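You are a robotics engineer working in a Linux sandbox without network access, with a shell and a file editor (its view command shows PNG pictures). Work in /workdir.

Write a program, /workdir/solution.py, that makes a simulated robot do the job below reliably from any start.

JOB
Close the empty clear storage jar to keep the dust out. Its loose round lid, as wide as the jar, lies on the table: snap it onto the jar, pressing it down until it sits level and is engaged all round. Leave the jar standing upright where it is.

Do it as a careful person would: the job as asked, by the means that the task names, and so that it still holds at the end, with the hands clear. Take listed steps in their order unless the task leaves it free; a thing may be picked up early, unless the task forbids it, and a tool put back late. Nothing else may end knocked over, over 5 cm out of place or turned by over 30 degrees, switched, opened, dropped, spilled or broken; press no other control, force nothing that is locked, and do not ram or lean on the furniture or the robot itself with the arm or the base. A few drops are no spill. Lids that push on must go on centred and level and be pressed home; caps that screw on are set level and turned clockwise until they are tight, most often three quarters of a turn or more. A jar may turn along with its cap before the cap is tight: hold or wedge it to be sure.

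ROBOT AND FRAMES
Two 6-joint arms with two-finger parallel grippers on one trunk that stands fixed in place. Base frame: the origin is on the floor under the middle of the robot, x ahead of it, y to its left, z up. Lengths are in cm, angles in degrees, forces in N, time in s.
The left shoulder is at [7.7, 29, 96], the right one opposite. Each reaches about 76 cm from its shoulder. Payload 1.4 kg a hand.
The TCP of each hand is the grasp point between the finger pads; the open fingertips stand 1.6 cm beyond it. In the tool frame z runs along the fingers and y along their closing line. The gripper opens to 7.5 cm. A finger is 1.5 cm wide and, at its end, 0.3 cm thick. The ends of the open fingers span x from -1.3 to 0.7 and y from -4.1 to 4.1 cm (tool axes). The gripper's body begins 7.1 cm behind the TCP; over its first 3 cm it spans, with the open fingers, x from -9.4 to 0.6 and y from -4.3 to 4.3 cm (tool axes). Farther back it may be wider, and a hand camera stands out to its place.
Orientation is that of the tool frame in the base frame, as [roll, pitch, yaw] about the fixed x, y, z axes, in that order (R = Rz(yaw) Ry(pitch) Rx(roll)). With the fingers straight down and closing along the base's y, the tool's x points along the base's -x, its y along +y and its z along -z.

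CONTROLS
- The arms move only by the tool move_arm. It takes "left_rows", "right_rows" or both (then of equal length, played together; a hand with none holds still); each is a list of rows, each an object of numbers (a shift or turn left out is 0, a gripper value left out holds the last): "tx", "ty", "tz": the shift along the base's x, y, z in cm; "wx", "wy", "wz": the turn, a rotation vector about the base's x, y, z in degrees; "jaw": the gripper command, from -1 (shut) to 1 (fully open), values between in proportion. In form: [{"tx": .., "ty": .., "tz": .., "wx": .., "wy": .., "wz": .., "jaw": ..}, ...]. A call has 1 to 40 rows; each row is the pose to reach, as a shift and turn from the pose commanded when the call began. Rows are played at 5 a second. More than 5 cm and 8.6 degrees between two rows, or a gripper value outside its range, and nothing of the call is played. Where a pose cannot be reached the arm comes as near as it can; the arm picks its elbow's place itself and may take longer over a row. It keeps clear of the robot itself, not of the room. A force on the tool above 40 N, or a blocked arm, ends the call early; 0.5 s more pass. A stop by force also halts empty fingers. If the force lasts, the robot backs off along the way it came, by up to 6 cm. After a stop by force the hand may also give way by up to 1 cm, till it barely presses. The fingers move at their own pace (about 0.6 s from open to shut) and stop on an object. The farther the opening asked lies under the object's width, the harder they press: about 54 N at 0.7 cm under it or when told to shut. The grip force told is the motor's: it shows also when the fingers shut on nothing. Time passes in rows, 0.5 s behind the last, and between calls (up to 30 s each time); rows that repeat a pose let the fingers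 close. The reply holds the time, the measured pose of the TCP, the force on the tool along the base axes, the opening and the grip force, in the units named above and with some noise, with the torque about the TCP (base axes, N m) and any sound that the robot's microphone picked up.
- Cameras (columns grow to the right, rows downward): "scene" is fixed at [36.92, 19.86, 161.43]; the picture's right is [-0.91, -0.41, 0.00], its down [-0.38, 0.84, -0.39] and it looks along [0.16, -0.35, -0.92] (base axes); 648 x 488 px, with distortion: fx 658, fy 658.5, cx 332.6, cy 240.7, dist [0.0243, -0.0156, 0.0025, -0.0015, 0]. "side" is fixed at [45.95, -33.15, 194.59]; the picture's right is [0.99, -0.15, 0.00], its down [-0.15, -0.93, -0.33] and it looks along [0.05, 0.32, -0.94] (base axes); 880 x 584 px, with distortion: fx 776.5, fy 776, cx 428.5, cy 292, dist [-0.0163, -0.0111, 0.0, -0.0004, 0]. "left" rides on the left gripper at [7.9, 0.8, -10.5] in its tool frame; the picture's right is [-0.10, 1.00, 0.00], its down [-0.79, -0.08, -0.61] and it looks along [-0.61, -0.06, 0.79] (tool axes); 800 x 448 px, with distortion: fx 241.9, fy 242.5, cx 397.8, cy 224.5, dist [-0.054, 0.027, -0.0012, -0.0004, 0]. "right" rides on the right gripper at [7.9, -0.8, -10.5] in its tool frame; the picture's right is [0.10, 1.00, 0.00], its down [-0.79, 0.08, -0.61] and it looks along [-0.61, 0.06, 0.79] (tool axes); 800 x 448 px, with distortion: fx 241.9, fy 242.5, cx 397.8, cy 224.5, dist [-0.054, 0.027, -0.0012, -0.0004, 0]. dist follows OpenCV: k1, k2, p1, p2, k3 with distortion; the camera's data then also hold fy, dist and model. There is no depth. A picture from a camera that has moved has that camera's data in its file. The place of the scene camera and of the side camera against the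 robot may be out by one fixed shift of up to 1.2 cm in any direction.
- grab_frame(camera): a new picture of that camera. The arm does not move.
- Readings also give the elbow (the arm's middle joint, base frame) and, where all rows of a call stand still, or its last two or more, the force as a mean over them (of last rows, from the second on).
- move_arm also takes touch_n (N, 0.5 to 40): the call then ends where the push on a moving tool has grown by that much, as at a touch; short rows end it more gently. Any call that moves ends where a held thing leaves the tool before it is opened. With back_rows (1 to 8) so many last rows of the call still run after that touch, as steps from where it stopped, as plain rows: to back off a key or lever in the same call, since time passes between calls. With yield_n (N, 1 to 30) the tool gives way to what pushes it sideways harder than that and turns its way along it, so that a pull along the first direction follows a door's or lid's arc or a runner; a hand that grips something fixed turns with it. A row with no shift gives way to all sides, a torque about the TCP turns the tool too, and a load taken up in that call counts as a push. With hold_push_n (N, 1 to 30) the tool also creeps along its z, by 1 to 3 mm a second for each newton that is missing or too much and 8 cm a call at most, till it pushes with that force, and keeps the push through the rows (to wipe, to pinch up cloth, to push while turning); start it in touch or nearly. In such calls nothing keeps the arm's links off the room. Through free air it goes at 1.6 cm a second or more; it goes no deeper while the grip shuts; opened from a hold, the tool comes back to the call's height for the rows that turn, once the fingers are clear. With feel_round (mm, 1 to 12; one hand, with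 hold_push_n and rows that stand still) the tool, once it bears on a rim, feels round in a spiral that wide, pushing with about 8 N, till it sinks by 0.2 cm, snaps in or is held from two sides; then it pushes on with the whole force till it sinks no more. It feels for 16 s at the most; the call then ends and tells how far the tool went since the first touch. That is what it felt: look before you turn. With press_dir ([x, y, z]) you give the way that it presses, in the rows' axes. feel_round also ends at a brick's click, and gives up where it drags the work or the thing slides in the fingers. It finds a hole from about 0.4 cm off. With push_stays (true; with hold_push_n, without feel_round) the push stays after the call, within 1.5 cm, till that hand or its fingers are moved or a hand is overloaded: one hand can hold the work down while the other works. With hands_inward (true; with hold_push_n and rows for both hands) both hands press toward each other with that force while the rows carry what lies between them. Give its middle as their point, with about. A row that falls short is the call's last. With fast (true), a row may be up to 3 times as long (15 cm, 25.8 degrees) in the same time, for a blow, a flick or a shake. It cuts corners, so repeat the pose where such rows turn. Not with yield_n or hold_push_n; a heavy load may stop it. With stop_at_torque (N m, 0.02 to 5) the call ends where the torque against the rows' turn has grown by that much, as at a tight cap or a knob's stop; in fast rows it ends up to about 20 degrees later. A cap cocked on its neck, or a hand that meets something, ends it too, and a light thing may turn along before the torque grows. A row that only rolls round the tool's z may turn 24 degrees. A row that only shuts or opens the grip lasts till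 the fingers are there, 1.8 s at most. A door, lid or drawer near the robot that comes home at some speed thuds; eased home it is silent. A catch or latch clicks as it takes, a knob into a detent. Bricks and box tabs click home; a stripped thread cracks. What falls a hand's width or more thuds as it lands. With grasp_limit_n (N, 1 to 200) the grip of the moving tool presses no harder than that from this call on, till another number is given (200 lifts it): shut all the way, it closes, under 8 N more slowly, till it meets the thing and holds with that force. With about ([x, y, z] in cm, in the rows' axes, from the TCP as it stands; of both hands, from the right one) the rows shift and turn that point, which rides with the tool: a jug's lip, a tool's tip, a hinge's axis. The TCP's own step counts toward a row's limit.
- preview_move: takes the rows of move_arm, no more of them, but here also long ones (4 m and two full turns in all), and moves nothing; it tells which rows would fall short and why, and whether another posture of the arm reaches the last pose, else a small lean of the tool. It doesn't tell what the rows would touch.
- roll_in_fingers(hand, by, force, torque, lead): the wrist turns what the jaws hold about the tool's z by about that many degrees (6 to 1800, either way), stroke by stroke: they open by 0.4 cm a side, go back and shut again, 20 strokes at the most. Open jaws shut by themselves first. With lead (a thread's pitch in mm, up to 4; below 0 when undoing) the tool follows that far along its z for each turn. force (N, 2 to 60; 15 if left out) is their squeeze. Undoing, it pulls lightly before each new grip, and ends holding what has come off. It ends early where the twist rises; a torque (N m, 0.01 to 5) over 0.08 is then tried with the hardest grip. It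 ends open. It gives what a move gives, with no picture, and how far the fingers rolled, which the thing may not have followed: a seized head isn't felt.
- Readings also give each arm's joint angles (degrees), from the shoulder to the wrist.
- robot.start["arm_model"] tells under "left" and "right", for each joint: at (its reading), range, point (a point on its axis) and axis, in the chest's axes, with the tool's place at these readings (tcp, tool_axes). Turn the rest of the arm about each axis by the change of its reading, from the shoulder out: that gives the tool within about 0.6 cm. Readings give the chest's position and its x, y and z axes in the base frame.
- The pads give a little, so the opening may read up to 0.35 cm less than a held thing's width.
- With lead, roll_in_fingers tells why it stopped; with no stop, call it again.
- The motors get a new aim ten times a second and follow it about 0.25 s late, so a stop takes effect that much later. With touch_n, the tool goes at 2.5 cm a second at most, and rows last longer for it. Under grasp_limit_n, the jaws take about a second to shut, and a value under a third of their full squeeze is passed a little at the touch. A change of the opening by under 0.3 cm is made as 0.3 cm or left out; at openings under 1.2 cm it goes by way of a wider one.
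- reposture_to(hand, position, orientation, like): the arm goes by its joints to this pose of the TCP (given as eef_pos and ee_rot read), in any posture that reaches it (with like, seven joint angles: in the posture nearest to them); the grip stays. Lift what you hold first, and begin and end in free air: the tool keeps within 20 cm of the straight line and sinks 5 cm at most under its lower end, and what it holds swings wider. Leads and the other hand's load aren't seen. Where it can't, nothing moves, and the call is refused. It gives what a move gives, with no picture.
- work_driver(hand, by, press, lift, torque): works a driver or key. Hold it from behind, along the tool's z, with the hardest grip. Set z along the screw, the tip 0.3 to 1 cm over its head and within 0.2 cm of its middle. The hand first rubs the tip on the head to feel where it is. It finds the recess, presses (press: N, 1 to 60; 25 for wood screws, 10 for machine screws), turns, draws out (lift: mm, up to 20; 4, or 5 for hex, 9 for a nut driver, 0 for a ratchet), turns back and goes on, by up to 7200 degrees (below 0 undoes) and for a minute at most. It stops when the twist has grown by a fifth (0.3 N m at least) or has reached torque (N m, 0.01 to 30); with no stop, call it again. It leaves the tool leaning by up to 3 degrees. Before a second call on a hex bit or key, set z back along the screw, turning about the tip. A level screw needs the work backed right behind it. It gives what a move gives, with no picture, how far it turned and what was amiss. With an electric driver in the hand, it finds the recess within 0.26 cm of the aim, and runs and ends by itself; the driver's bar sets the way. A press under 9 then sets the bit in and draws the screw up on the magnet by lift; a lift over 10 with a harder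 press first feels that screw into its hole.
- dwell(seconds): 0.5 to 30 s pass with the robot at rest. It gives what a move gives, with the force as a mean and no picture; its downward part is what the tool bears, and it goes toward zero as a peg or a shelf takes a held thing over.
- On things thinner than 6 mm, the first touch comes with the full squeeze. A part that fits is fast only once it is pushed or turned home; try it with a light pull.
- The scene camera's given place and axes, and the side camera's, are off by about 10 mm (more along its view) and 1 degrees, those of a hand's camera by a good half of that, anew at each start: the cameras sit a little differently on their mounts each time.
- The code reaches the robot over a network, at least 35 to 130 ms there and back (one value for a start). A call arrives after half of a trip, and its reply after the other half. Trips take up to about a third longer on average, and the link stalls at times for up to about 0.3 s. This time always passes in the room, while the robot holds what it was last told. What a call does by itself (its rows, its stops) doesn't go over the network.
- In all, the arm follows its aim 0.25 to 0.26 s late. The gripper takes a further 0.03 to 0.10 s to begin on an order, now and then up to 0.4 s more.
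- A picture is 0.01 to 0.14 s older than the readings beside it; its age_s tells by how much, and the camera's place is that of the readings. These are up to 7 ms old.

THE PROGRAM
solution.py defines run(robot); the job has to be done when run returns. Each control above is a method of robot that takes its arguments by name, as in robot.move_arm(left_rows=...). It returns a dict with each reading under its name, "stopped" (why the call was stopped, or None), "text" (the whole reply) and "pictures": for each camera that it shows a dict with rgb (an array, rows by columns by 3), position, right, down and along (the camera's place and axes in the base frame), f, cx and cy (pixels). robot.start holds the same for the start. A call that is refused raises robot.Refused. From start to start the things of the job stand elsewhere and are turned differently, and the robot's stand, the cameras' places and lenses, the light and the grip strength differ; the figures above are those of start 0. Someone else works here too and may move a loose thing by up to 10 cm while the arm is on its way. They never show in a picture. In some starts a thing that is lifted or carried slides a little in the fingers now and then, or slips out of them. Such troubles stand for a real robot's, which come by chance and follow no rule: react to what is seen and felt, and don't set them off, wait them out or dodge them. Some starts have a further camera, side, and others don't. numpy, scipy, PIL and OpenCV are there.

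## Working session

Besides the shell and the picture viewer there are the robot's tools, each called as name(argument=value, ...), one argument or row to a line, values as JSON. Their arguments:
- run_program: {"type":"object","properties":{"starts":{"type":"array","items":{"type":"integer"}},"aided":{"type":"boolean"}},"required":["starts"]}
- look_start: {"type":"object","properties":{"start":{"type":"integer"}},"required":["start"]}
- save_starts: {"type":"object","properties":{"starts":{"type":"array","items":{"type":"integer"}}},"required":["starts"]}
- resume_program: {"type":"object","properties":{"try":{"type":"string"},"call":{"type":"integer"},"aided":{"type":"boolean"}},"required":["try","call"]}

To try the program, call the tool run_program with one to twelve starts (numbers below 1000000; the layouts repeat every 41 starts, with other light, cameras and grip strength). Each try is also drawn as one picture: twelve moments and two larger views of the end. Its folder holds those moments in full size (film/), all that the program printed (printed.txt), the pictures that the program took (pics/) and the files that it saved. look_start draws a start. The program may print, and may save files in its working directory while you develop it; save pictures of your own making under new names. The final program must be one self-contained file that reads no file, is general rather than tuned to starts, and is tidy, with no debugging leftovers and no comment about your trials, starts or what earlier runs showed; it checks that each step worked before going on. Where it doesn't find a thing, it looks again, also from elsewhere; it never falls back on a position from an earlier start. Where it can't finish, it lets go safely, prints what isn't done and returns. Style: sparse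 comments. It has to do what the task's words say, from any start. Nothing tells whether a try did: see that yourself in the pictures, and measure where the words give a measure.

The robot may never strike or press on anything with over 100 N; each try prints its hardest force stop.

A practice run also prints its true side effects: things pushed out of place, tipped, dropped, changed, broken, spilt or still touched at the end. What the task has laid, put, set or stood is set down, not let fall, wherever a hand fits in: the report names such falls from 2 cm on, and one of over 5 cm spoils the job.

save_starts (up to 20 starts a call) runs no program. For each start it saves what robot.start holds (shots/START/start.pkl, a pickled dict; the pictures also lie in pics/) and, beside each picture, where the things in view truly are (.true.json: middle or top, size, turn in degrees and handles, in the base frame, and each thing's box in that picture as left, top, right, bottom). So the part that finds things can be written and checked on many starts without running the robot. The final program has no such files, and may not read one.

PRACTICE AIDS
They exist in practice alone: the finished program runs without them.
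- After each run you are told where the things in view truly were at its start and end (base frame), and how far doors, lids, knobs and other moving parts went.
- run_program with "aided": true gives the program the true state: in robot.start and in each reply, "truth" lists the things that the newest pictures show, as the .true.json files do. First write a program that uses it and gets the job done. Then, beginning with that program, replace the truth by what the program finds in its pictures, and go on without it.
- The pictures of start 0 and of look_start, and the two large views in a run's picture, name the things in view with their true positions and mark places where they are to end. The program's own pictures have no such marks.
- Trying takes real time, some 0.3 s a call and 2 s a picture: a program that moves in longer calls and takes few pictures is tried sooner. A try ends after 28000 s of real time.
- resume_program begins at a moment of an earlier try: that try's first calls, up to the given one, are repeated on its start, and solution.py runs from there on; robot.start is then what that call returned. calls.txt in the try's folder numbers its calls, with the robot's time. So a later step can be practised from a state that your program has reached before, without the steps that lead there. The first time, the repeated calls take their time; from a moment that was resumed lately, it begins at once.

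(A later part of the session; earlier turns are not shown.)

View /workdir/pics/m0.png

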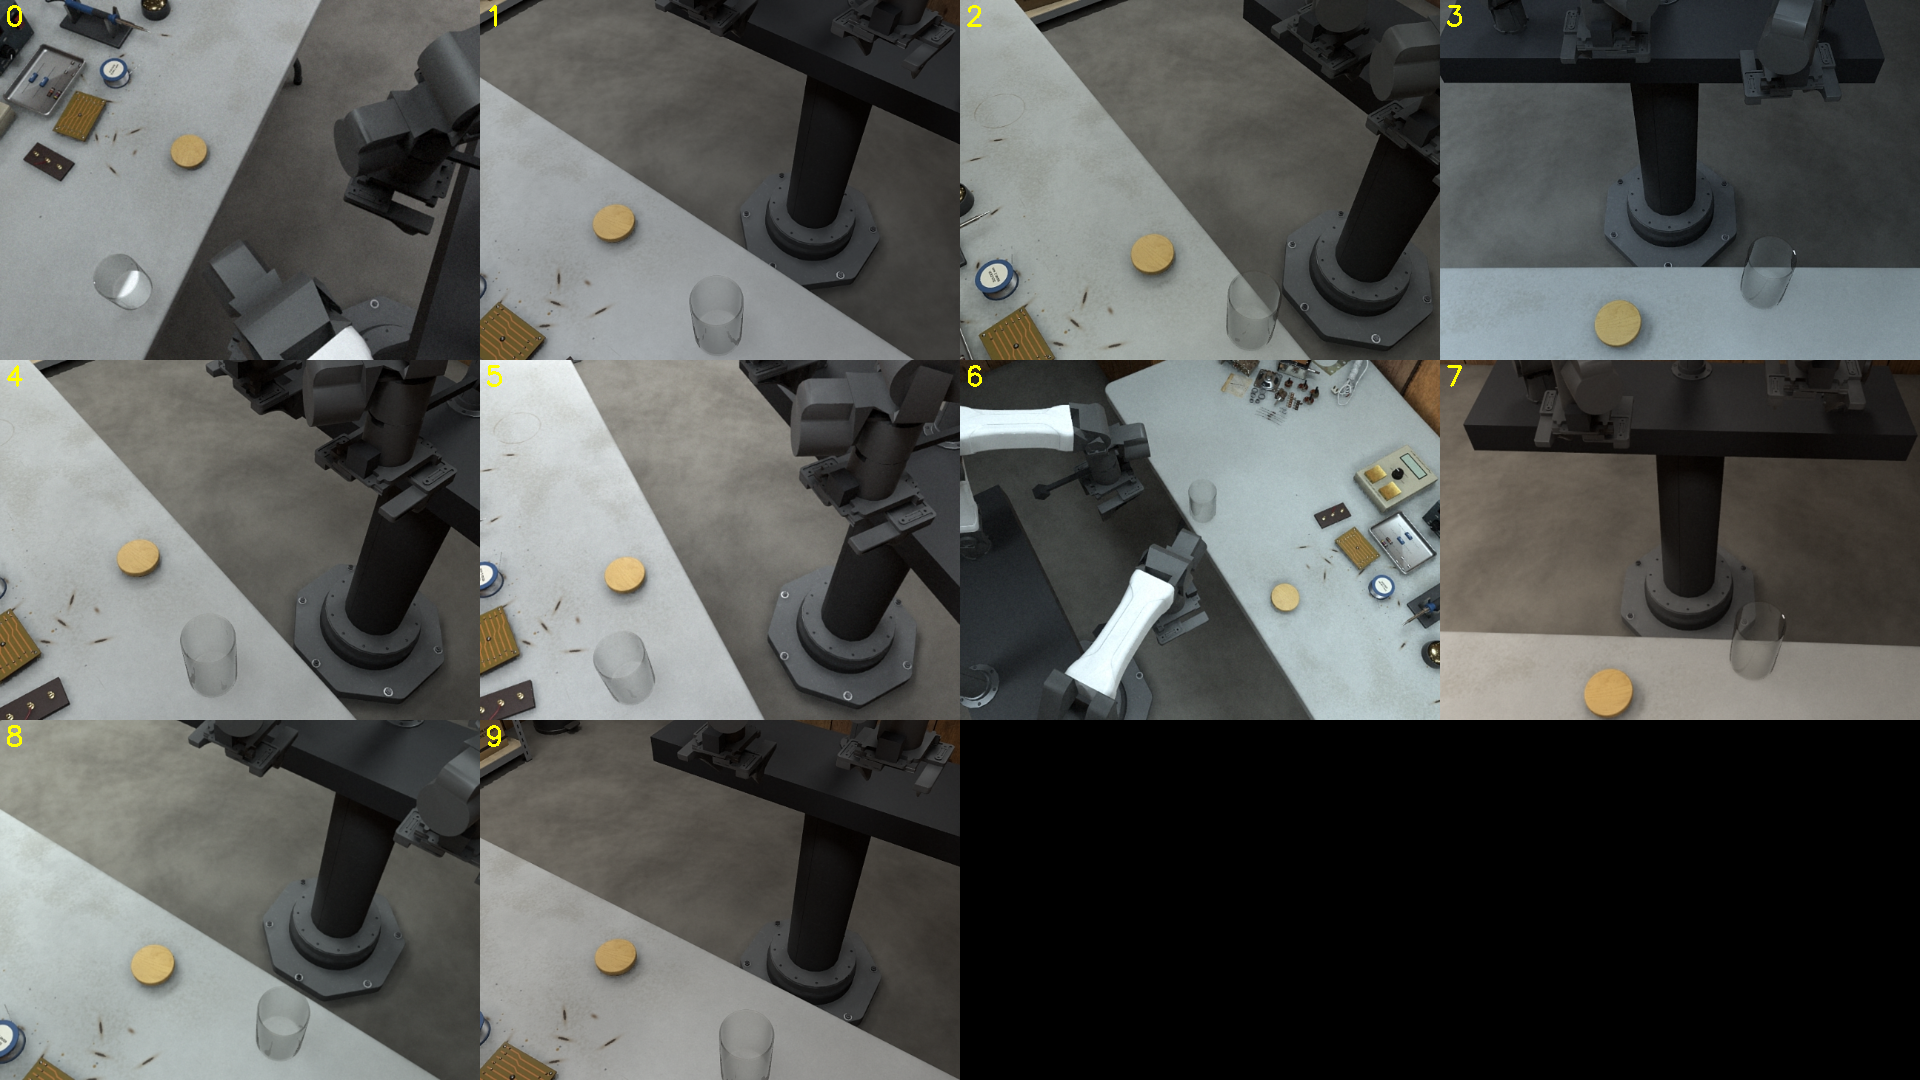

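View /workdir/pics/m1.png

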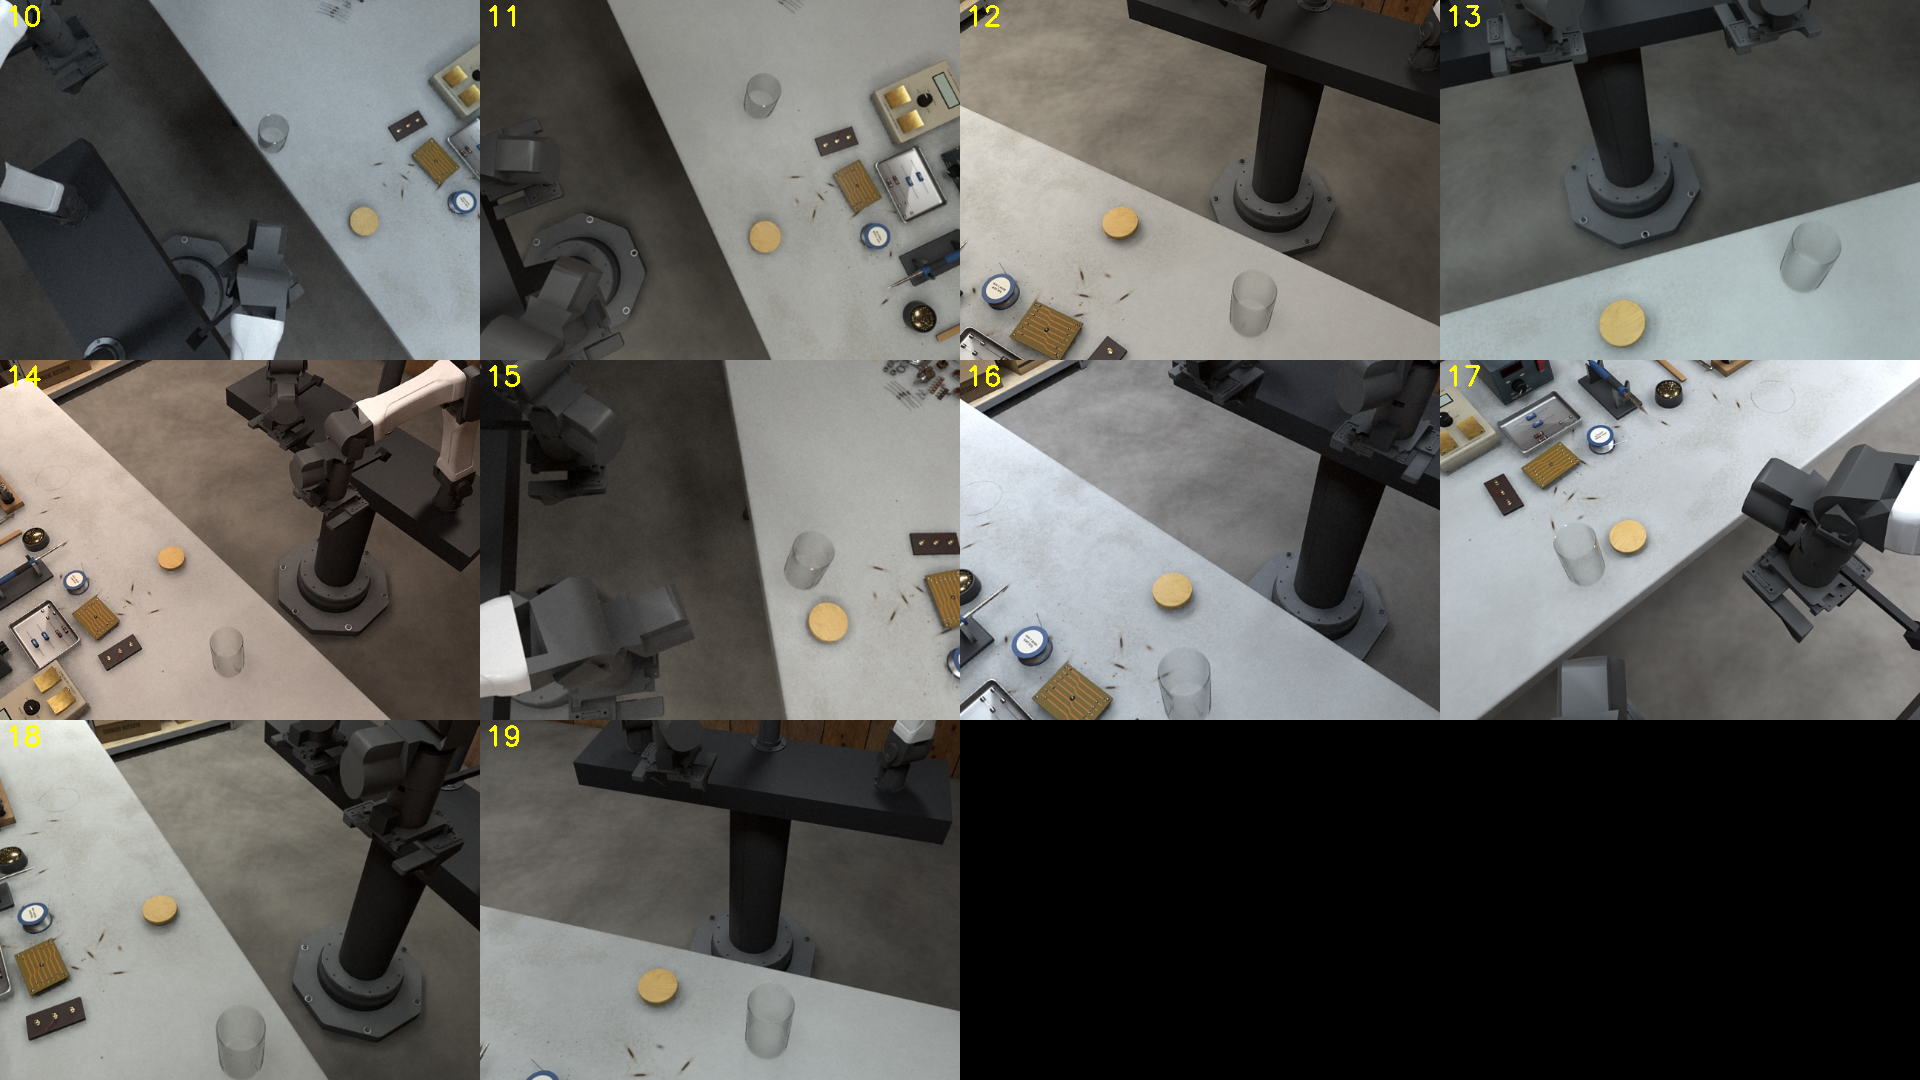

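```bash
cd /workdir; cat > geo.py <<'E'
import numpy as np, cv2, pickle, json
def proj(c,P):
    P=np.atleast_2d(P)-c['position']
    x=P@c['right'];y=P@c['down'];z=P@c['along']
    x=x/z;y=y/z;k1,k2,p1,p2,k3=c['dist'];r2=x*x+y*y
    g=1+k1*r2+k2*r2**2+k3*r2**3
    xd=x*g+2*p1*x*y+p2*(r2+2*x*x);yd=y*g+p1*(r2+2*y*y)+2*p2*x*y
    return np.stack([c['f']*xd+c['cx'],c['fy']*yd+c['cy']],-1)
E
python3 -c "
from geo import *
ims=[]
for s in [1,4,9,19,20,21,27,32]:
    d=pickle.load(open(f'shots/{s}/start.pkl','rb'))
    t=json.load(open(f'shots/{s}/pics/000_scene.true.json'))['things']
    c=d['pictures']['scene']
    col=[]
    for x,w in zip(t,(70,45)):
        u,v=proj(c,np.array(x['centre']))[0]
        im=cv2.getRectSubPix(c['rgb'][:,:,::-1].copy(),(2*w,2*w),(u,v))
        col.append(cv2.resize(im,(400,400),interpolation=cv2.INTER_CUBIC))
    ims.append(np.vstack(col))
cv2.imwrite('pics/z.png',np.vstack([np.hstack(ims[:4]),np.hstack(ims[4:])]))
print(open('shots/1/pics/000_scene.true.json').read())
"
```

```text
{"time_s": 0.0, "things": [{"name": "glass storage jar", "centre": [67.9, 15.3, 79.7], "size": [7.0, 7.0, 11.5], "yaw": -64.0, "tilt": 0, "foot_top_z": [74.0, 85.5], "box": [282, 373, 356, 482]}, {"name": "lid", "centre": [64.0, -10.0, 74.9], "size": [7.0, 7.0, 1.8], "yaw": -90.0, "tilt": 0, "foot_top_z": [74.0, 75.8], "box": [152, 277, 209, 329]}]}
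```

View /workdir/pics/z.png

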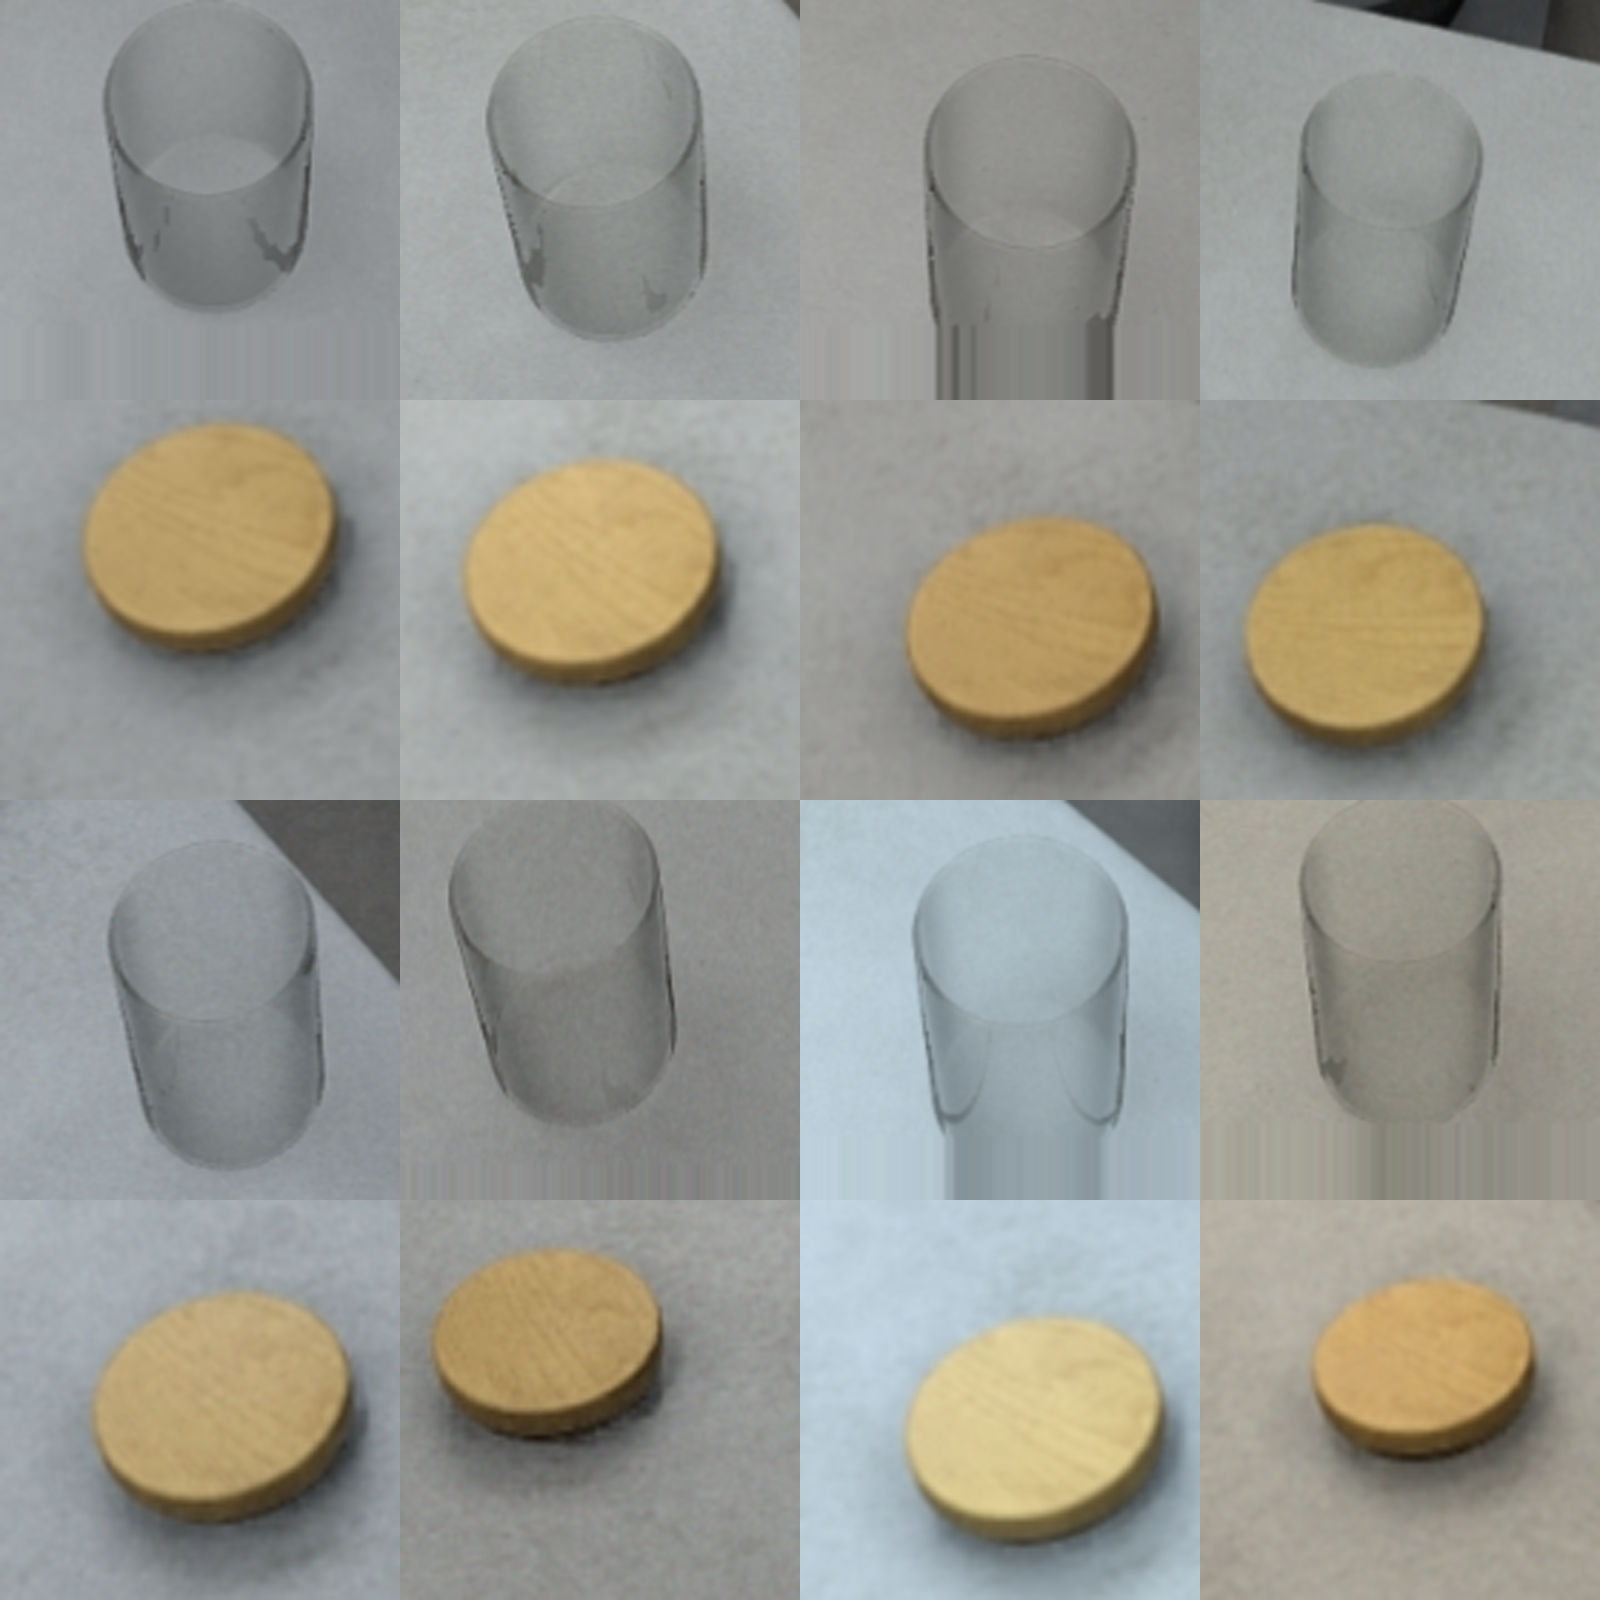

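```bash
cd /workdir; cat > kin.py <<'E'
import numpy as np, pickle
from scipy.spatial.transform import Rotation as Rot
from scipy.optimize import least_squares
class Kin:
    def __init__(s,start,side):
        m=start['arm_model'][side]
        s.keep=[i for i,r in enumerate(m['range']) if r[1]>r[0]]
        g=lambda k:np.array(m[k],float)[s.keep]
        s.at,s.rng,s.ax=g('at'),g('range'),g('axis')
        s.ax/=np.linalg.norm(s.ax,axis=1)[:,None]
        C=np.array(start['chest position'])
        s.pt=g('point')+C; s.tcp=np.array(m['tcp'])+C
        s.R0=Rot.from_matrix(np.array(m['tool_axes']).T).as_matrix()
    def fk(s,q):
        p=s.tcp.copy();R=s.R0
        for i in range(5,-1,-1):
            M=Rot.from_rotvec(s.ax[i]*np.radians(q[i]-s.at[i])).as_matrix()
            p=s.pt[i]+M@(p-s.pt[i]);R=M@R
        return p,R
    def ik(s,p,R,q0=None):
        def f(q):
            a,B=s.fk(q)
            return np.r_[a-p,20*Rot.from_matrix(B@R.T).as_rotvec()]
        q0=s.at if q0 is None else q0
        r=least_squares(f,np.clip(q0,s.rng[:,0]+.1,s.rng[:,1]-.1),bounds=(s.rng[:,0],s.rng[:,1]))
        return r.x,np.linalg.norm(r.fun)
def ori(yaw,lean):
    return Rot.from_euler('z',yaw,degrees=True).as_matrix()@Rot.from_euler('y',-lean,degrees=True).as_matrix()@np.diag([-1.,1,-1])
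E
python3 -c "
from kin import *
d=pickle.load(open('shots/0/start.pkl','rb'))
k=Kin(d,'right')
print(k.fk(k.at),ori(0,40))
for z in (75.3,86.5):
  for dy in (0,45,90,110,130):
    out=[]
    for lean in (-45,-30,-15,0,15,30,40,50,60,70,80):
        best=None
        q=np.array([0,30,110,60,90,-dy*1.0])
        for r in np.arange(40,80,1.):
            q2,e=k.ik(np.array([6+r,-30,z]),ori(dy,lean),q)
            if e<0.05: best=r;q=q2
            elif best: break
        out.append(best)
    print(z,dy,out,np.round(q))
"

```

```text
(array([ 25.35,  -9.76, 102.22]), array([[-9.99987591e-01, -8.86746246e-04, -4.90229766e-03],
       [-9.13205174e-04,  9.99985016e-01,  5.39764935e-03],
       [ 4.89743785e-03,  5.40205917e-03, -9.99973416e-01]])) [[-0.76604444  0.          0.64278761]
 [ 0.          1.          0.        ]
 [-0.64278761  0.         -0.76604444]]
75.3 0 [None, None, np.float64(43.0), np.float64(49.0), np.float64(55.0), np.float64(61.0), np.float64(65.0), np.float64(69.0), np.float64(72.0), np.float64(74.0), np.float64(75.0)] [ -0. 101.  20. -20.  90.  -0.]
75.3 45 [None, np.float64(40.0), np.float64(45.0), np.float64(50.0), np.float64(54.0), np.float64(59.0), np.float64(62.0), np.float64(64.0), np.float64(66.0), np.float64(68.0), np.float64(69.0)] [-11.  95.  29. -17.  35. -14.]
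75.3 90 [np.float64(49.0), np.float64(51.0), np.float64(52.0), np.float64(53.0), np.float64(53.0), np.float64(53.0), np.float64(52.0), np.float64(51.0), np.float64(48.0), None, None] [  0.  30. 110.  60.  90. -90.]
75.3 110 [np.float64(57.0), np.float64(57.0), np.float64(56.0), np.float64(54.0), np.float64(52.0), np.float64(49.0), None, None, None, None, None] [   0.   30.  110.   60.   90. -110.]
75.3 130 [np.float64(42.0), np.float64(42.0), None, None, None, None, None, None, None, None, None] [   0.   30.  110.   60.   90. -130.]
86.5 0 [None, None, None, np.float64(47.0), np.float64(53.0), np.float64(60.0), np.float64(64.0), np.float64(68.0), np.float64(71.0), np.float64(74.0), np.float64(76.0)] [ -0.  83.  30. -13.  90.  -0.]
86.5 45 [None, None, np.float64(42.0), np.float64(48.0), np.float64(52.0), np.float64(57.0), np.float64(60.0), np.float64(63.0), np.float64(66.0), np.float64(68.0), np.float64(70.0)] [-11.  81.  33.  -6.  36. -14.]
86.5 90 [np.float64(47.0), np.float64(49.0), np.float64(50.0), np.float64(51.0), np.float64(51.0), np.float64(50.0), np.float64(49.0), np.float64(47.0), None, None, None] [  0.  30. 110.  60.  90. -90.]
86.5 110 [np.float64(57.0), np.float64(56.0), np.float64(54.0), np.float64(52.0), np.float64(49.0), None, None, None, None, None, None] [   0.   30.  110.   60.   90. -110.]
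86.5 130 [np.float64(42.0), np.float64(42.0), None, None, None, None, None, None, None, None, None] [   0.   30.  110.   60.   90. -130.]
```

```bash
cd /workdir; python3 -c "
from geo import *
def back(c,uv,z):
    K=np.array([[c['f'],0,c['cx']],[0,c['fy'],c['cy']],[0,0,1]])
    n=cv2.undistortPoints(np.array(uv,float).reshape(-1,1,2),K,np.array(c['dist'])).reshape(-1,2)
    d=n[:,:1]*c['right']+n[:,1:]*c['down']+c['along']
    return c['position']+d*((z-c['position'][2])/d[:,2:])
for s in range(40):
    d=pickle.load(open(f'shots/{s}/start.pkl','rb'))
    T={}
    for cam in d['pictures']:
        for x in json.load(open(f'shots/{s}/pics/000_{cam}.true.json'))['things']: T[x['name'][:3]]=np.array(x['centre'])
    c=d['pictures']['scene']
    hsv=cv2.cvtColor(c['rgb'],cv2.COLOR_RGB2HSV)
    m=((hsv[...,0]>12)&(hsv[...,0]<30)&(hsv[...,1]>70)&(hsv[...,2]>130)).astype(np.uint8)
    n,l,st,ce=cv2.connectedComponentsWithStats(m)
    cand=[(st[i,4],back(c,ce[i],75.5)[0]) for i in range(1,n) if st[i,4]>300]
    cand=[x for x in cand if x[1][0]<75 and x[1][0]>50]
    L=max(cand,key=lambda x:x[0])[1] if cand else np.zeros(3)
    l=T.get('lid',L);j=T['gla']
    D=lambda p,y:round(float(np.hypot(p[0]-6,p[1]-y)),1)
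    print(s,'lid',np.round(l[:2],1),'lid' in T,np.round(L[:2]-l[:2],1),'R',D(l,-30),'L',D(l,30),'| jar',j[:2],'R',D(j,-30),'L',D(j,30), 'gap',round(np.linalg.norm(l[:2]-j[:2]),1))
"

```

```text
0 lid [ 64.4 -13.7] False [0. 0.] R 60.6 L 72.9 | jar [61.3 12.6] R 69.8 L 58.0 gap 26.5
1 lid [ 64. -10.] True [-1.6 -1.2] R 61.4 L 70.5 | jar [67.9 15.3] R 76.7 L 63.6 gap 25.6
2 lid [64. -5.] True [-0.3  1.8] R 63.2 L 67.7 | jar [58.4 13.3] R 68.0 L 55.0 gap 19.1
3 lid [64. -5.] True [-1.5  0.7] R 63.2 L 67.7 | jar [58.  17.5] R 70.4 L 53.5 gap 23.3
4 lid [ 59. -15.] True [-0.3 -0.8] R 55.1 L 69.5 | jar [60.8  8.8] R 67.1 L 58.8 gap 23.9
5 lid [59. -5.] True [ 0.2 -0. ] R 58.6 L 63.5 | jar [64.6 13.2] R 72.8 L 61.0 gap 19.0
6 lid [ 64. -15.] True [-0.6  1.2] R 59.9 L 73.4 | jar [58.7 16.2] R 70.1 L 54.5 gap 31.6
7 lid [ 64. -10.] True [-0.5 -0.8] R 61.4 L 70.5 | jar [57.5 11.2] R 66.0 L 54.8 gap 22.2
8 lid [ 64. -10.] True [-0.6 -1.2] R 61.4 L 70.5 | jar [62.3 13.2] R 71.0 L 58.8 gap 23.3
9 lid [ 64. -15.] True [0.3 1.5] R 59.9 L 73.4 | jar [69.3 13.7] R 76.9 L 65.4 gap 29.2
10 lid [ 59. -10.] True [0.6 0.1] R 56.6 L 66.4 | jar [52.9 19.6] R 68.3 L 48.0 gap 30.2
11 lid [ 64. -10.] True [-2.2  0. ] R 61.4 L 70.5 | jar [75.6 17.6] R 84.3 L 70.7 gap 29.9
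12 lid [ 68.7 -11.5] False [0. 0.] R 65.4 L 75.2 | jar [73.8 20.4] R 84.5 L 68.5 gap 32.3
13 lid [ 69. -10.] True [-0.3  1.5] R 66.1 L 74.6 | jar [69.  19.5] R 80.1 L 63.9 gap 29.5
14 lid [ 64. -10.] True [0.5 1.2] R 61.4 L 70.5 | jar [71.3 21.2] R 83.0 L 65.9 gap 32.0
15 lid [ 69. -15.] True [-2.4 -0.2] R 64.8 L 77.4 | jar [66.6 -5. ] R 65.6 L 70.0 gap 10.3
16 lid [59. -5.] True [-0.7  2. ] R 58.6 L 63.5 | jar [72. 10.] R 77.2 L 69.0 gap 19.8
17 lid [ 69. -15.] True [1.6 1. ] R 64.8 L 77.4 | jar [69.1 -5.3] R 67.8 L 72.3 gap 9.7
18 lid [64. -5.] True [-0.3 -0.7] R 63.2 L 67.7 | jar [64.3 28.9] R 82.9 L 58.3 gap 33.9
19 lid [64. -5.] True [ 1.5 -0.5] R 63.2 L 67.7 | jar [68.3 15.5] R 77.1 L 64.0 gap 20.9
20 lid [ 69. -10.] True [-0.3  0.7] R 66.1 L 74.6 | jar [66.8 10.9] R 73.3 L 63.7 gap 21.0
21 lid [ 59. -15.] True [ 1.2 -2.9] R 55.1 L 69.5 | jar [60.6 15.8] R 71.3 L 56.4 gap 30.8
22 lid [ 64. -10.] True [ 1.1 -0.5] R 61.4 L 70.5 | jar [60.1 -0.3] R 61.7 L 62.0 gap 10.5
23 lid [ 64. -15.] True [-0.6  1.1] R 59.9 L 73.4 | jar [73.1  3.9] R 75.2 L 72.0 gap 21.0
24 lid [ 59. -15.] True [1.3 0.6] R 55.1 L 69.5 | jar [66.  -5.3] R 64.9 L 69.6 gap 12.0
25 lid [68.8 -9. ] False [0. 0.] R 66.2 L 73.9 | jar [73.1 20.4] R 83.9 L 67.8 gap 29.7
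26 lid [68.5 -7.5] False [0. 0.] R 66.4 L 72.9 | jar [68.6  7.6] R 73.0 L 66.5 gap 15.1
27 lid [ 69. -10.] True [0.  1.7] R 66.1 L 74.6 | jar [69.1 16. ] R 78.1 L 64.6 gap 26.0
28 lid [ 67.7 -12.6] False [0. 0.] R 64.1 L 75.0 | jar [69.3 24.6] R 83.6 L 63.5 gap 37.2
29 lid [ 64. -10.] True [0.7 0.4] R 61.4 L 70.5 | jar [60.4 16. ] R 71.2 L 56.2 gap 26.2
30 lid [59. -5.] True [3.8 0.8] R 58.6 L 63.5 | jar [53.9 13.5] R 64.7 L 50.7 gap 19.2
31 lid [ 69.4 -14.6] False [0. 0.] R 65.2 L 77.5 | jar [73.1 -3.5] R 72.1 L 75.0 gap 11.7
32 lid [59. -5.] True [-1.4 -0.5] R 58.6 L 63.5 | jar [67.8 24.6] R 82.5 L 62.0 gap 30.9
33 lid [ 64. -10.] True [1.4 0.4] R 61.4 L 70.5 | jar [75.1  6.1] R 78.0 L 73.1 gap 19.6
34 lid [ 64. -10.] True [-0.5 -0.9] R 61.4 L 70.5 | jar [62.3 24.1] R 78.1 L 56.6 gap 34.1
35 lid [61.9 -8.6] False [0. 0.] R 59.9 L 68.0 | jar [59.7 18.9] R 72.6 L 54.8 gap 27.6
36 lid [64. -5.] True [-1.5 -1.5] R 63.2 L 67.7 | jar [73.  22.1] R 84.9 L 67.5 gap 28.6
37 lid [63.8 -9.9] False [0. 0.] R 61.2 L 70.3 | jar [59.8 18.9] R 72.7 L 54.9 gap 29.1
38 lid [68.5 -9.5] False [0. 0.] R 65.7 L 73.9 | jar [76.6 12.4] R 82.4 L 72.8 gap 23.4
39 lid [ 64. -10.] True [-1.  -1.6] R 61.4 L 70.5 | jar [68.6  3.6] R 71.0 L 67.9 gap 14.4
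```

```bash
cd /workdir; cat > lib0.py <<'E'
import numpy as np, cv2, pickle, time
from scipy.spatial.transform import Rotation as Rot
from scipy.optimize import least_squares
np.set_printoptions(precision=2,suppress=True,linewidth=160)
def ori(yaw,lean):
    return Rot.from_euler('z',yaw,degrees=True).as_matrix()@Rot.from_euler('y',-lean,degrees=True).as_matrix()@np.diag([-1.,1,-1])
def rv(R): return Rot.from_matrix(R).as_rotvec(degrees=True)
def mat(v): return Rot.from_rotvec(v,degrees=True).as_matrix()
LOG=[]
class Arm:
    def __init__(s,robot,side):
        s.robot,s.side=robot,side
        s.read(robot.start); s.cp,s.cR=s.p.copy(),s.R.copy()
        s.base=np.array([6,30 if side=='left' else -30.])
    def read(s,r):
        g=lambda k:np.array(r[s.side+'_'+k],float)
        s.r=r; s.p=g('eef_pos'); s.R=Rot.from_euler('xyz',g('ee_rot'),degrees=True).as_matrix()
        s.F=g('ft_force'); s.T=g('torque'); s.w=float(g('grip_width')); s.q=g('joint angles'); s.gf=float(g('finger_force'))
    def rows(s,rows,**kw):
        r=s.robot.move_arm(**{s.side+'_rows':rows},**kw); s.read(r)
        LOG.append(('move',s.side,rows,kw,{k:v for k,v in r.items() if k!='pictures'}))
        return r
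    def move(s,p,R=None,step=2.5,turn=6,hold=1,jaw=None,tag='',**kw):
        R=s.cR if R is None else R
        d=np.array(p,float)-s.cp; w=rv(R@s.cR.T)
        n=int(max(1,np.ceil(np.linalg.norm(d)/step),np.ceil(np.linalg.norm(w)/turn)))
        rows=[]
        for t in list(np.arange(1,n+1)/n)+[1]*hold:
            row=dict(zip(('tx','ty','tz','wx','wy','wz'),map(float,np.r_[d*t,w*t])))
            if jaw is not None: row['jaw']=jaw
            rows.append(row)
        r=s.rows(rows,**kw)
        s.cp,s.cR=np.array(p,float),R
        print(f"{tag} {s.side} t={r['clock']:.1f} cmd {s.cp} err {s.p-s.cp} rot {rv(s.R@s.cR.T)} F {s.F} T {s.T} w {s.w} gf {s.gf} stop {r['stopped']} pics {list(r.get('pictures') or [])}")
        return r
    def yaw_to(s,p): return np.degrees(np.arctan2(p[1]-s.base[1],p[0]-s.base[0]))
def grab(robot,cam):
    r=robot.grab_frame(camera=cam); LOG.append(('pic',cam,r)); return r
def dump(): pickle.dump(LOG,open('log.pkl','wb'))
E
cat > exp.py <<'E'
def run(robot):
    print(robot.start.get('truth'))
    R=Arm(robot,'right');L=Arm(robot,'left')
    lid=np.array([64,-10,75.3]);jar=np.array([67.9,15.3,85.5])
    y=R.yaw_to(lid);u=np.array([np.cos(np.radians(y)),np.sin(np.radians(y)),0])
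    r=R.move(lid-10*u+[0,0,16],ori(y,40));print(r['text'])
    r=grab(robot,'right');print(r['text'])
    R.move(lid-8*u+[0,0,8]);grab(robot,'right')
    R.move(lid-3*u+[0,0,5]);grab(robot,'right')
    for i in range(4): R.move(R.cp+[0,.2,0],tag='y')
    for i in range(4): R.move(R.cp+[0,-.2,0],tag='y')
    for i in range(4): R.move(R.cp+[0,0,.2],tag='z')
    for i in range(4): R.move(R.cp+[0,0,-.2],tag='z')
    y=L.yaw_to(jar);u=np.array([np.cos(np.radians(y)),np.sin(np.radians(y)),0])
    L.move(jar-12*u+[0,0,14],ori(y,45));grab(robot,'left')
    L.move(jar-4*u+[0,0,6],ori(y,50));grab(robot,'left')
    r=L.move(jar+[0,0,4],ori(y,65));print(r['text']);grab(robot,'left')
    grab(robot,'scene');grab(robot,'side')
    dump()
E
cat lib0.py exp.py > solution.py
```

```text
(no output)
```

run_program(
  starts=[1],
  aided=true,
)

```text
start 1: the program ran to its end; ended at 30 s after 30 calls; force stops 0; side effects: none; picture: runs/003_start1/film.png
truly, at the start (base frame, cm): glass storage jar middle [67.9, 15.3, 79.7], turned -64.0 degrees; lid middle [64.0, -10.0, 74.9], turned -90.0 degrees
truly, at the end (base frame, cm): glass storage jar middle [67.9, 15.3, 79.7], turned -64.0 degrees; lid middle [64.0, -10.0, 74.9], turned -90.0 degrees; solder reel middle [85.3, -20.7, 75.5], turned -90.0 degrees; circuit board middle [87.5, -8.5, 74.8], turned -86.0 degrees; turret board middle [88.0, 2.5, 74.9], turned -96.0 degrees; yellow-violet-red power resistor middle [94.5, -11.0, 74.8], turned -90.0 degrees; glass fuse middle [94.2, -17.8, 74.7], turned -90.0 degrees; brown-black-orange power resistor middle [96.1, -11.0, 74.8], turned -88.0 degrees; glass fuse middle [96.0, -17.8, 74.7], turned -90.0 degrees; orange-white-red resistor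 middle [90.7, 37.7, 74.2], turned -62.0 degrees; parts tray middle [98.5, -13.0, 74.9], turned -90.0 degrees; axial capacitor middle [98.7, -12.5, 74.9], turned -90.0 degrees; brown-black-brown resistor middle [91.6, 38.3, 74.2], turned -60.0 degrees; brass wool tip cleaner middle [87.0, -39.5, 75.6], turned -90.0 degrees; soldering iron middle [92.4, -30.0, 79.1], turned 180.0 degrees; brown-red-red resistor middle [92.5, 38.5, 74.2], turned -60.0 degrees
one pics []
z right t=15.3 cmd [ 61.16 -10.98  80.5 ] err [0.18 0.15 0.13] rot [-0.05 -0.33 -0.25] F [3.2 1.4 0. ] T [ 0.   -0.05 -0.07] w 7.51 gf 0.1 stop None pics []
z right t=16.4 cmd [ 61.16 -10.98  80.7 ] err [ 0.15  0.16 -0.07] rot [-0.08 -0.24 -0.25] F [ 1.4  0.8 -0.5] T [ 0.   -0.03 -0.04] w 7.51 gf 0.1 stop None pics []
z right t=17.4 cmd [ 61.16 -10.98  80.9 ] err [ 0.1   0.11 -0.29] rot [-0.14 -0.05 -0.25] F [ 1.3  0.7 -0.7] T [ 0.   -0.04 -0.08] w 7.51 gf 0.1 stop None pics []
z right t=18.4 cmd [ 61.16 -10.98  81.1 ] err [ 0.03  0.13 -0.46] rot [-0.18  0.04 -0.25] F [ 3.   0.4 -2.6] T [ 0.05 -0.08 -0.03] w 7.51 gf 0.0 stop None pics []
z right t=19.5 cmd [ 61.16 -10.98  80.9 ] err [-0.02  0.08 -0.35] rot [-0.24  0.23 -0.25] F [ 4.9  1.8 -0.4] T [-0.02 -0.02 -0.05] w 7.51 gf 0.0 stop None pics []
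z right t=20.5 cmd [ 61.16 -10.98  80.7 ] err [-0.02  0.05 -0.17] rot [-0.24  0.23 -0.25] F [1.8 0.6 0.3] T [-0.03 -0.03 -0.06] w 7.51 gf 0.1 stop None pics []
z right t=21.5 cmd [ 61.16 -10.98  80.5 ] err [-0.02  0.04  0.01] rot [-0.24  0.23 -0.25] F [1.6 0.3 0.4] T [-0.01  0.03 -0.08] w 7.51 gf 0.1 stop None pics []
z right t=22.6 cmd [ 61.16 -10.98  80.3 ] err [0.03 0.07 0.22] rot [-0.18  0.04 -0.25] F [0.5 1.  0.9] T [-0.05  0.07 -0.06] w 7.51 gf 0.1 stop None pics []
 left t=25.8 cmd [56.22 18.07 99.5 ] err [-0.48 -0.02 -0.06] rot [0.02 0.71 0.32] F [-6.2  0.4 -2.2] T [-0.03  0.07  0.05] w 7.51 gf 0.1 stop None pics []
 left t=27.7 cmd [64.01 16.22 91.5 ] err [-0.42 -0.07  0.08] rot [-0.07  0.53  0.13] F [-5.9  1.4 -0.1] T [0.03 0.09 0.03] w 7.51 gf 0.0 stop None pics []
 left t=29.2 cmd [67.9 15.3 89.5] err [-0.07 -0.07  0.72] rot [-0.19 -0.06 -0.  ] F [-6.6  0.7  1.6] T [-0.05  0.    0.05] w 7.51 gf 0.0 stop None pics []
clock: 29.2
left_eef_pos: [67.83, 15.23, 90.22]
left_ee_rot: [-179.6, 65.1, 167.0]
left_ft_force: [-6.6, 0.7, 1.6]
left_torque: [-0.05, 0.0, 0.05]
left_grip_width: 7.51
left_finger_force: 0.0
left_joint angles: [13.4, 44.9, 0.0, 83.2, -13.2, 90.0, 0.2]
left_elbow: [26.1, 25.2, 114.7]
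right_eef_pos: [61.18, -10.94, 80.49]
right_ee_rot: [-179.8, 39.8, -161.1]
right_ft_force: [1.9, 0.0, 1.1]
right_torque: [-0.06, 0.07, -0.06]
right_grip_width: 7.51
right_finger_force: 0.1
right_joint angles: [19.1, 53.4, 0.0, 73.6, 13.1, 90.4, 0.2]
right_elbow: [27.92, -22.39, 111.68]
left joints allow a turn about the tool's z of: [120.0, -120.0]
chest position: [-0.01, 0.02, 96.01]
chest axes: [[1.0, 0.0, 0.0], [0.0, 1.0, 0.0], [0.0, 0.0, 1.0]]
```

```bash
cd /workdir; ls runs/003_start1 runs/003_start1/pics; cut -c1-330 runs/003_start1/printed.txt | head -60; head -8 runs/003_start1/calls.txt | cut -c1-200
```

```text
runs/003_start1:
calls.txt
film
film.png
log.pkl
pics
printed.txt
solution.py

runs/003_start1/pics:
000_left.json
000_left.png
000_right.json
000_right.png
000_scene.json
000_scene.png
000_side.json
000_side.png
002_right.json
002_right.png
004_right.json
004_right.png
007_right.json
007_right.png
028_left.json
028_left.png
031_left.json
031_left.png
033_left.json
033_left.png
034_scene.json
034_scene.png
035_side.json
035_side.png
[{'name': 'glass storage jar', 'centre': [67.9, 15.3, 79.7], 'size': [7.0, 7.0, 11.5], 'yaw': -64.0, 'tilt': 0, 'foot_top_z': [74.0, 85.5]}, {'name': 'lid', 'centre': [64.0, -10.0, 74.9], 'size': [7.0, 7.0, 1.8], 'yaw': -90.0, 'tilt': 0, 'foot_top_z': [74.0, 75.8]}]
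 right t=2.8 cmd [ 54.55 -13.26  91.3 ] err [-0.17 -0.01  0.44] rot [-0.22 -0.07 -0.22] F [-2.4  1.6  0.6] T [-0.02  0.09 -0.02] w 7.51 gf 0.1 stop None pics []
clock: 2.8
left_eef_pos: [27.98, 17.78, 99.99]
left_ee_rot: [180.0, -0.4, 179.7]
left_ft_force: [0.2, 0.8, -0.1]
left_torque: [-0.03, 0.01, 0.02]
left_grip_width: 7.51
left_finger_force: 0.1
left_joint angles: [24.8, 4.5, 0.0, 95.4, 80.4, 89.9, 24.5]
left_elbow: [9.7, 28.29, 122.29]
right_eef_pos: [54.38, -13.27, 91.74]
right_ee_rot: [-179.7, 40.0, -161.0]
right_ft_force: [-2.4, 1.6, 0.6]
right_torque: [-0.02, 0.09, -0.02]
right_grip_width: 7.51
right_finger_force: 0.1
right_joint angles: [19.2, 28.6, 0.0, 89.3, 22.0, 90.5, 0.2]
right_elbow: [19.82, -25.18, 119.19]
right joints allow a turn about the tool's z of: [120.0, -120.0]
chest position: [-0.01, 0.02, 96.01]
chest axes: [[1.0, 0.0, 0.0], [0.0, 1.0, 0.0], [0.0, 0.0, 1.0]]
taken
 right t=4.6 cmd [ 56.44 -12.61  83.3 ] err [0.12 0.12 0.78] rot [-0.05 -0.55 -0.22] F [0.2 0.1 1.6] T [-0.04  0.05 -0.05] w 7.51 gf 0.2 stop None pics []
 right t=6.1 cmd [ 61.16 -10.98  80.3 ] err [0.07 0.12 0.59] rot [ 0.04 -0.83 -0.22] F [-7.2 -3.   0.7] T [-0.02 -0.11  0.01] w 7.51 gf 0.1 stop None pics []
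y right t=7.2 cmd [ 61.16 -10.78  80.3 ] err [0.08 0.05 0.55] rot [-0.02 -0.64 -0.12] F [-5.7 -2.1  0.7] T [ 0.01 -0.09 -0.05] w 7.51 gf 0.1 stop None pics []
y right t=8.3 cmd [ 61.16 -10.58  80.3 ] err [ 0.17 -0.05  0.57] rot [-0.02 -0.64 -0.02] F [-5.5 -3.2  1.1] T [ 0.   -0.08  0.01] w 7.51 gf 0.2 stop None pics []
y right t=9.3 cmd [ 61.16 -10.38  80.3 ] err [ 0.19 -0.16  0.56] rot [-0.02 -0.64 -0.12] F [-5.4 -2.3  0.8] T [-0.01 -0.08  0.02] w 7.51 gf 0.0 stop None pics []
y right t=10.3 cmd [ 61.16 -10.18  80.3 ] err [ 0.15 -0.09  0.51] rot [ 0.05 -0.62  0.05] F [-5.5 -2.7  0.8] T [ 0.01 -0.07  0.03] w 7.51 gf 0.0 stop None pics []
y right t=11.3 cmd [ 61.16 -10.38  80.3 ] err [ 0.18 -0.    0.53] rot [ 0.12 -0.59  0.01] F [-1.4 -0.5  0.1] T [ 0.   -0.02 -0.02] w 7.51 gf 0.0 stop None pics []
y right t=12.3 cmd [ 61.16 -10.58  80.3 ] err [0.21 0.11 0.52] rot [ 0.12 -0.59 -0.09] F [-2.9 -0.5  1.1] T [-0.01  0.    0.  ] w 7.51 gf 0.1 stop None pics []
y right t=13.3 cmd [ 61.16 -10.78  80.3 ] err [0.27 0.22 0.51] rot [ 0.12 -0.59 -0.19] F [-0.3  0.7  0.6] T [-0.02 -0.03 -0.03] w 7.51 gf 0.0 stop None pics []
y right t=14.3 cmd [ 61.16 -10.98  80.3 ] err [0.28 0.21 0.47] rot [ 0.02 -0.52 -0.25] F [0.1 0.4 0.7] T [ 0.   -0.01 -0.05] w 7.51 gf 0.0 stop None pics []
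z right t=15.3 cmd [ 61.16 -10.98  80.5 ] err [0.18 0.15 0.13] rot [-0.05 -0.33 -0.25] F [3.2 1.4 0. ] T [ 0.   -0.05 -0.07] w 7.51 gf 0.1 stop None pics []
z right t=16.4 cmd [ 61.16 -10.98  80.7 ] err [ 0.15  0.16 -0.07] rot [-0.08 -0.24 -0.25] F [ 1.4  0.8 -0.5] T [ 0.   -0.03 -0.04] w 7.51 gf 0.1 stop None pics []
z right t=17.4 cmd [ 61.16 -10.98  80.9 ] err [ 0.1   0.11 -0.29] rot [-0.14 -0.05 -0.25] F [ 1.3  0.7 -0.7] T [ 0.   -0.04 -0.08] w 7.51 gf 0.1 stop None pics []
z right t=18.4 cmd [ 61.16 -10.98  81.1 ] err [ 0.03  0.13 -0.46] rot [-0.18  0.04 -0.25] F [ 3.   0.4 -2.6] T [ 0.05 -0.08 -0.03] w 7.51 gf 0.0 stop None pics []
z right t=19.5 cmd [ 61.16 -10.98  80.9 ] err [-0.02  0.08 -0.35] rot [-0.24  0.23 -0.25] F [ 4.9  1.8 -0.4] T [-0.02 -0.02 -0.05] w 7.51 gf 0.0 stop None pics []
z right t=20.5 cmd [ 61.16 -10.98  80.7 ] err [-0.02  0.05 -0.17] rot [-0.24  0.23 -0.25] F [1.8 0.6 0.3] T [-0.03 -0.03 -0.06] w 7.51 gf 0.1 stop None pics []
z right t=21.5 cmd [ 61.16 -10.98  80.5 ] err [-0.02  0.04  0.01] rot [-0.24  0.23 -0.25] F [1.6 0.3 0.4] T [-0.01  0.03 -0.08] w 7.51 gf 0.1 stop None pics []
z right t=22.6 cmd [ 61.16 -10.98  80.3 ] err [0.03 0.07 0.22] rot [-0.18  0.04 -0.25] F [0.5 1.  0.9] T [-0.05  0.07 -0.06] w 7.51 gf 0.1 stop None pics []
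 left t=25.8 cmd [56.22 18.07 99.5 ] err [-0.48 -0.02 -0.06] rot [0.02 0.71 0.32] F [-6.2  0.4 -2.2] T [-0.03  0.07  0.05] w 7.51 gf 0.1 stop None pics []
 left t=27.7 cmd [64.01 16.22 91.5 ] err [-0.42 -0.07  0.08] rot [-0.07  0.53  0.13] F [-5.9  1.4 -0.1] T [0.03 0.09 0.03] w 7.51 gf 0.0 stop None pics []
 left t=29.2 cmd [67.9 15.3 89.5] err [-0.07 -0.07  0.72] rot [-0.19 -0.06 -0.  ] F [-6.6  0.7  1.6] T [-0.05  0.    0.05] w 7.51 gf 0.0 stop None pics []
clock: 29.2
left_eef_pos: [67.83, 15.23, 90.22]
left_ee_rot: [-179.6, 65.1, 167.0]
left_ft_force: [-6.6, 0.7, 1.6]
left_torque: [-0.05, 0.0, 0.05]
left_grip_width: 7.51
left_finger_force: 0.0
left_joint angles: [13.4, 44.9, 0.0, 83.2, -13.2, 90.0, 0.2]
left_elbow: [26.1, 25.2, 114.7]
right_eef_pos: [61.18, -10.94, 80.49]
right_ee_rot: [-179.8, 39.8, -161.1]
right_ft_force: [1.9, 0.0, 1.1]
right_torque: [-0.06, 0.07, -0.06]
right_grip_width: 7.51
right_finger_force: 0.1
right_joint angles: [19.1, 53.4, 0.0, 73.6, 13.1, 90.4, 0.2]
1 2.8 s move_arm
2 2.9 s grab_frame
3 4.6 s move_arm
4 4.7 s grab_frame
5 6.1 s move_arm
6 6.2 s grab_frame
7 7.2 s move_arm
8 8.3 s move_arm
```

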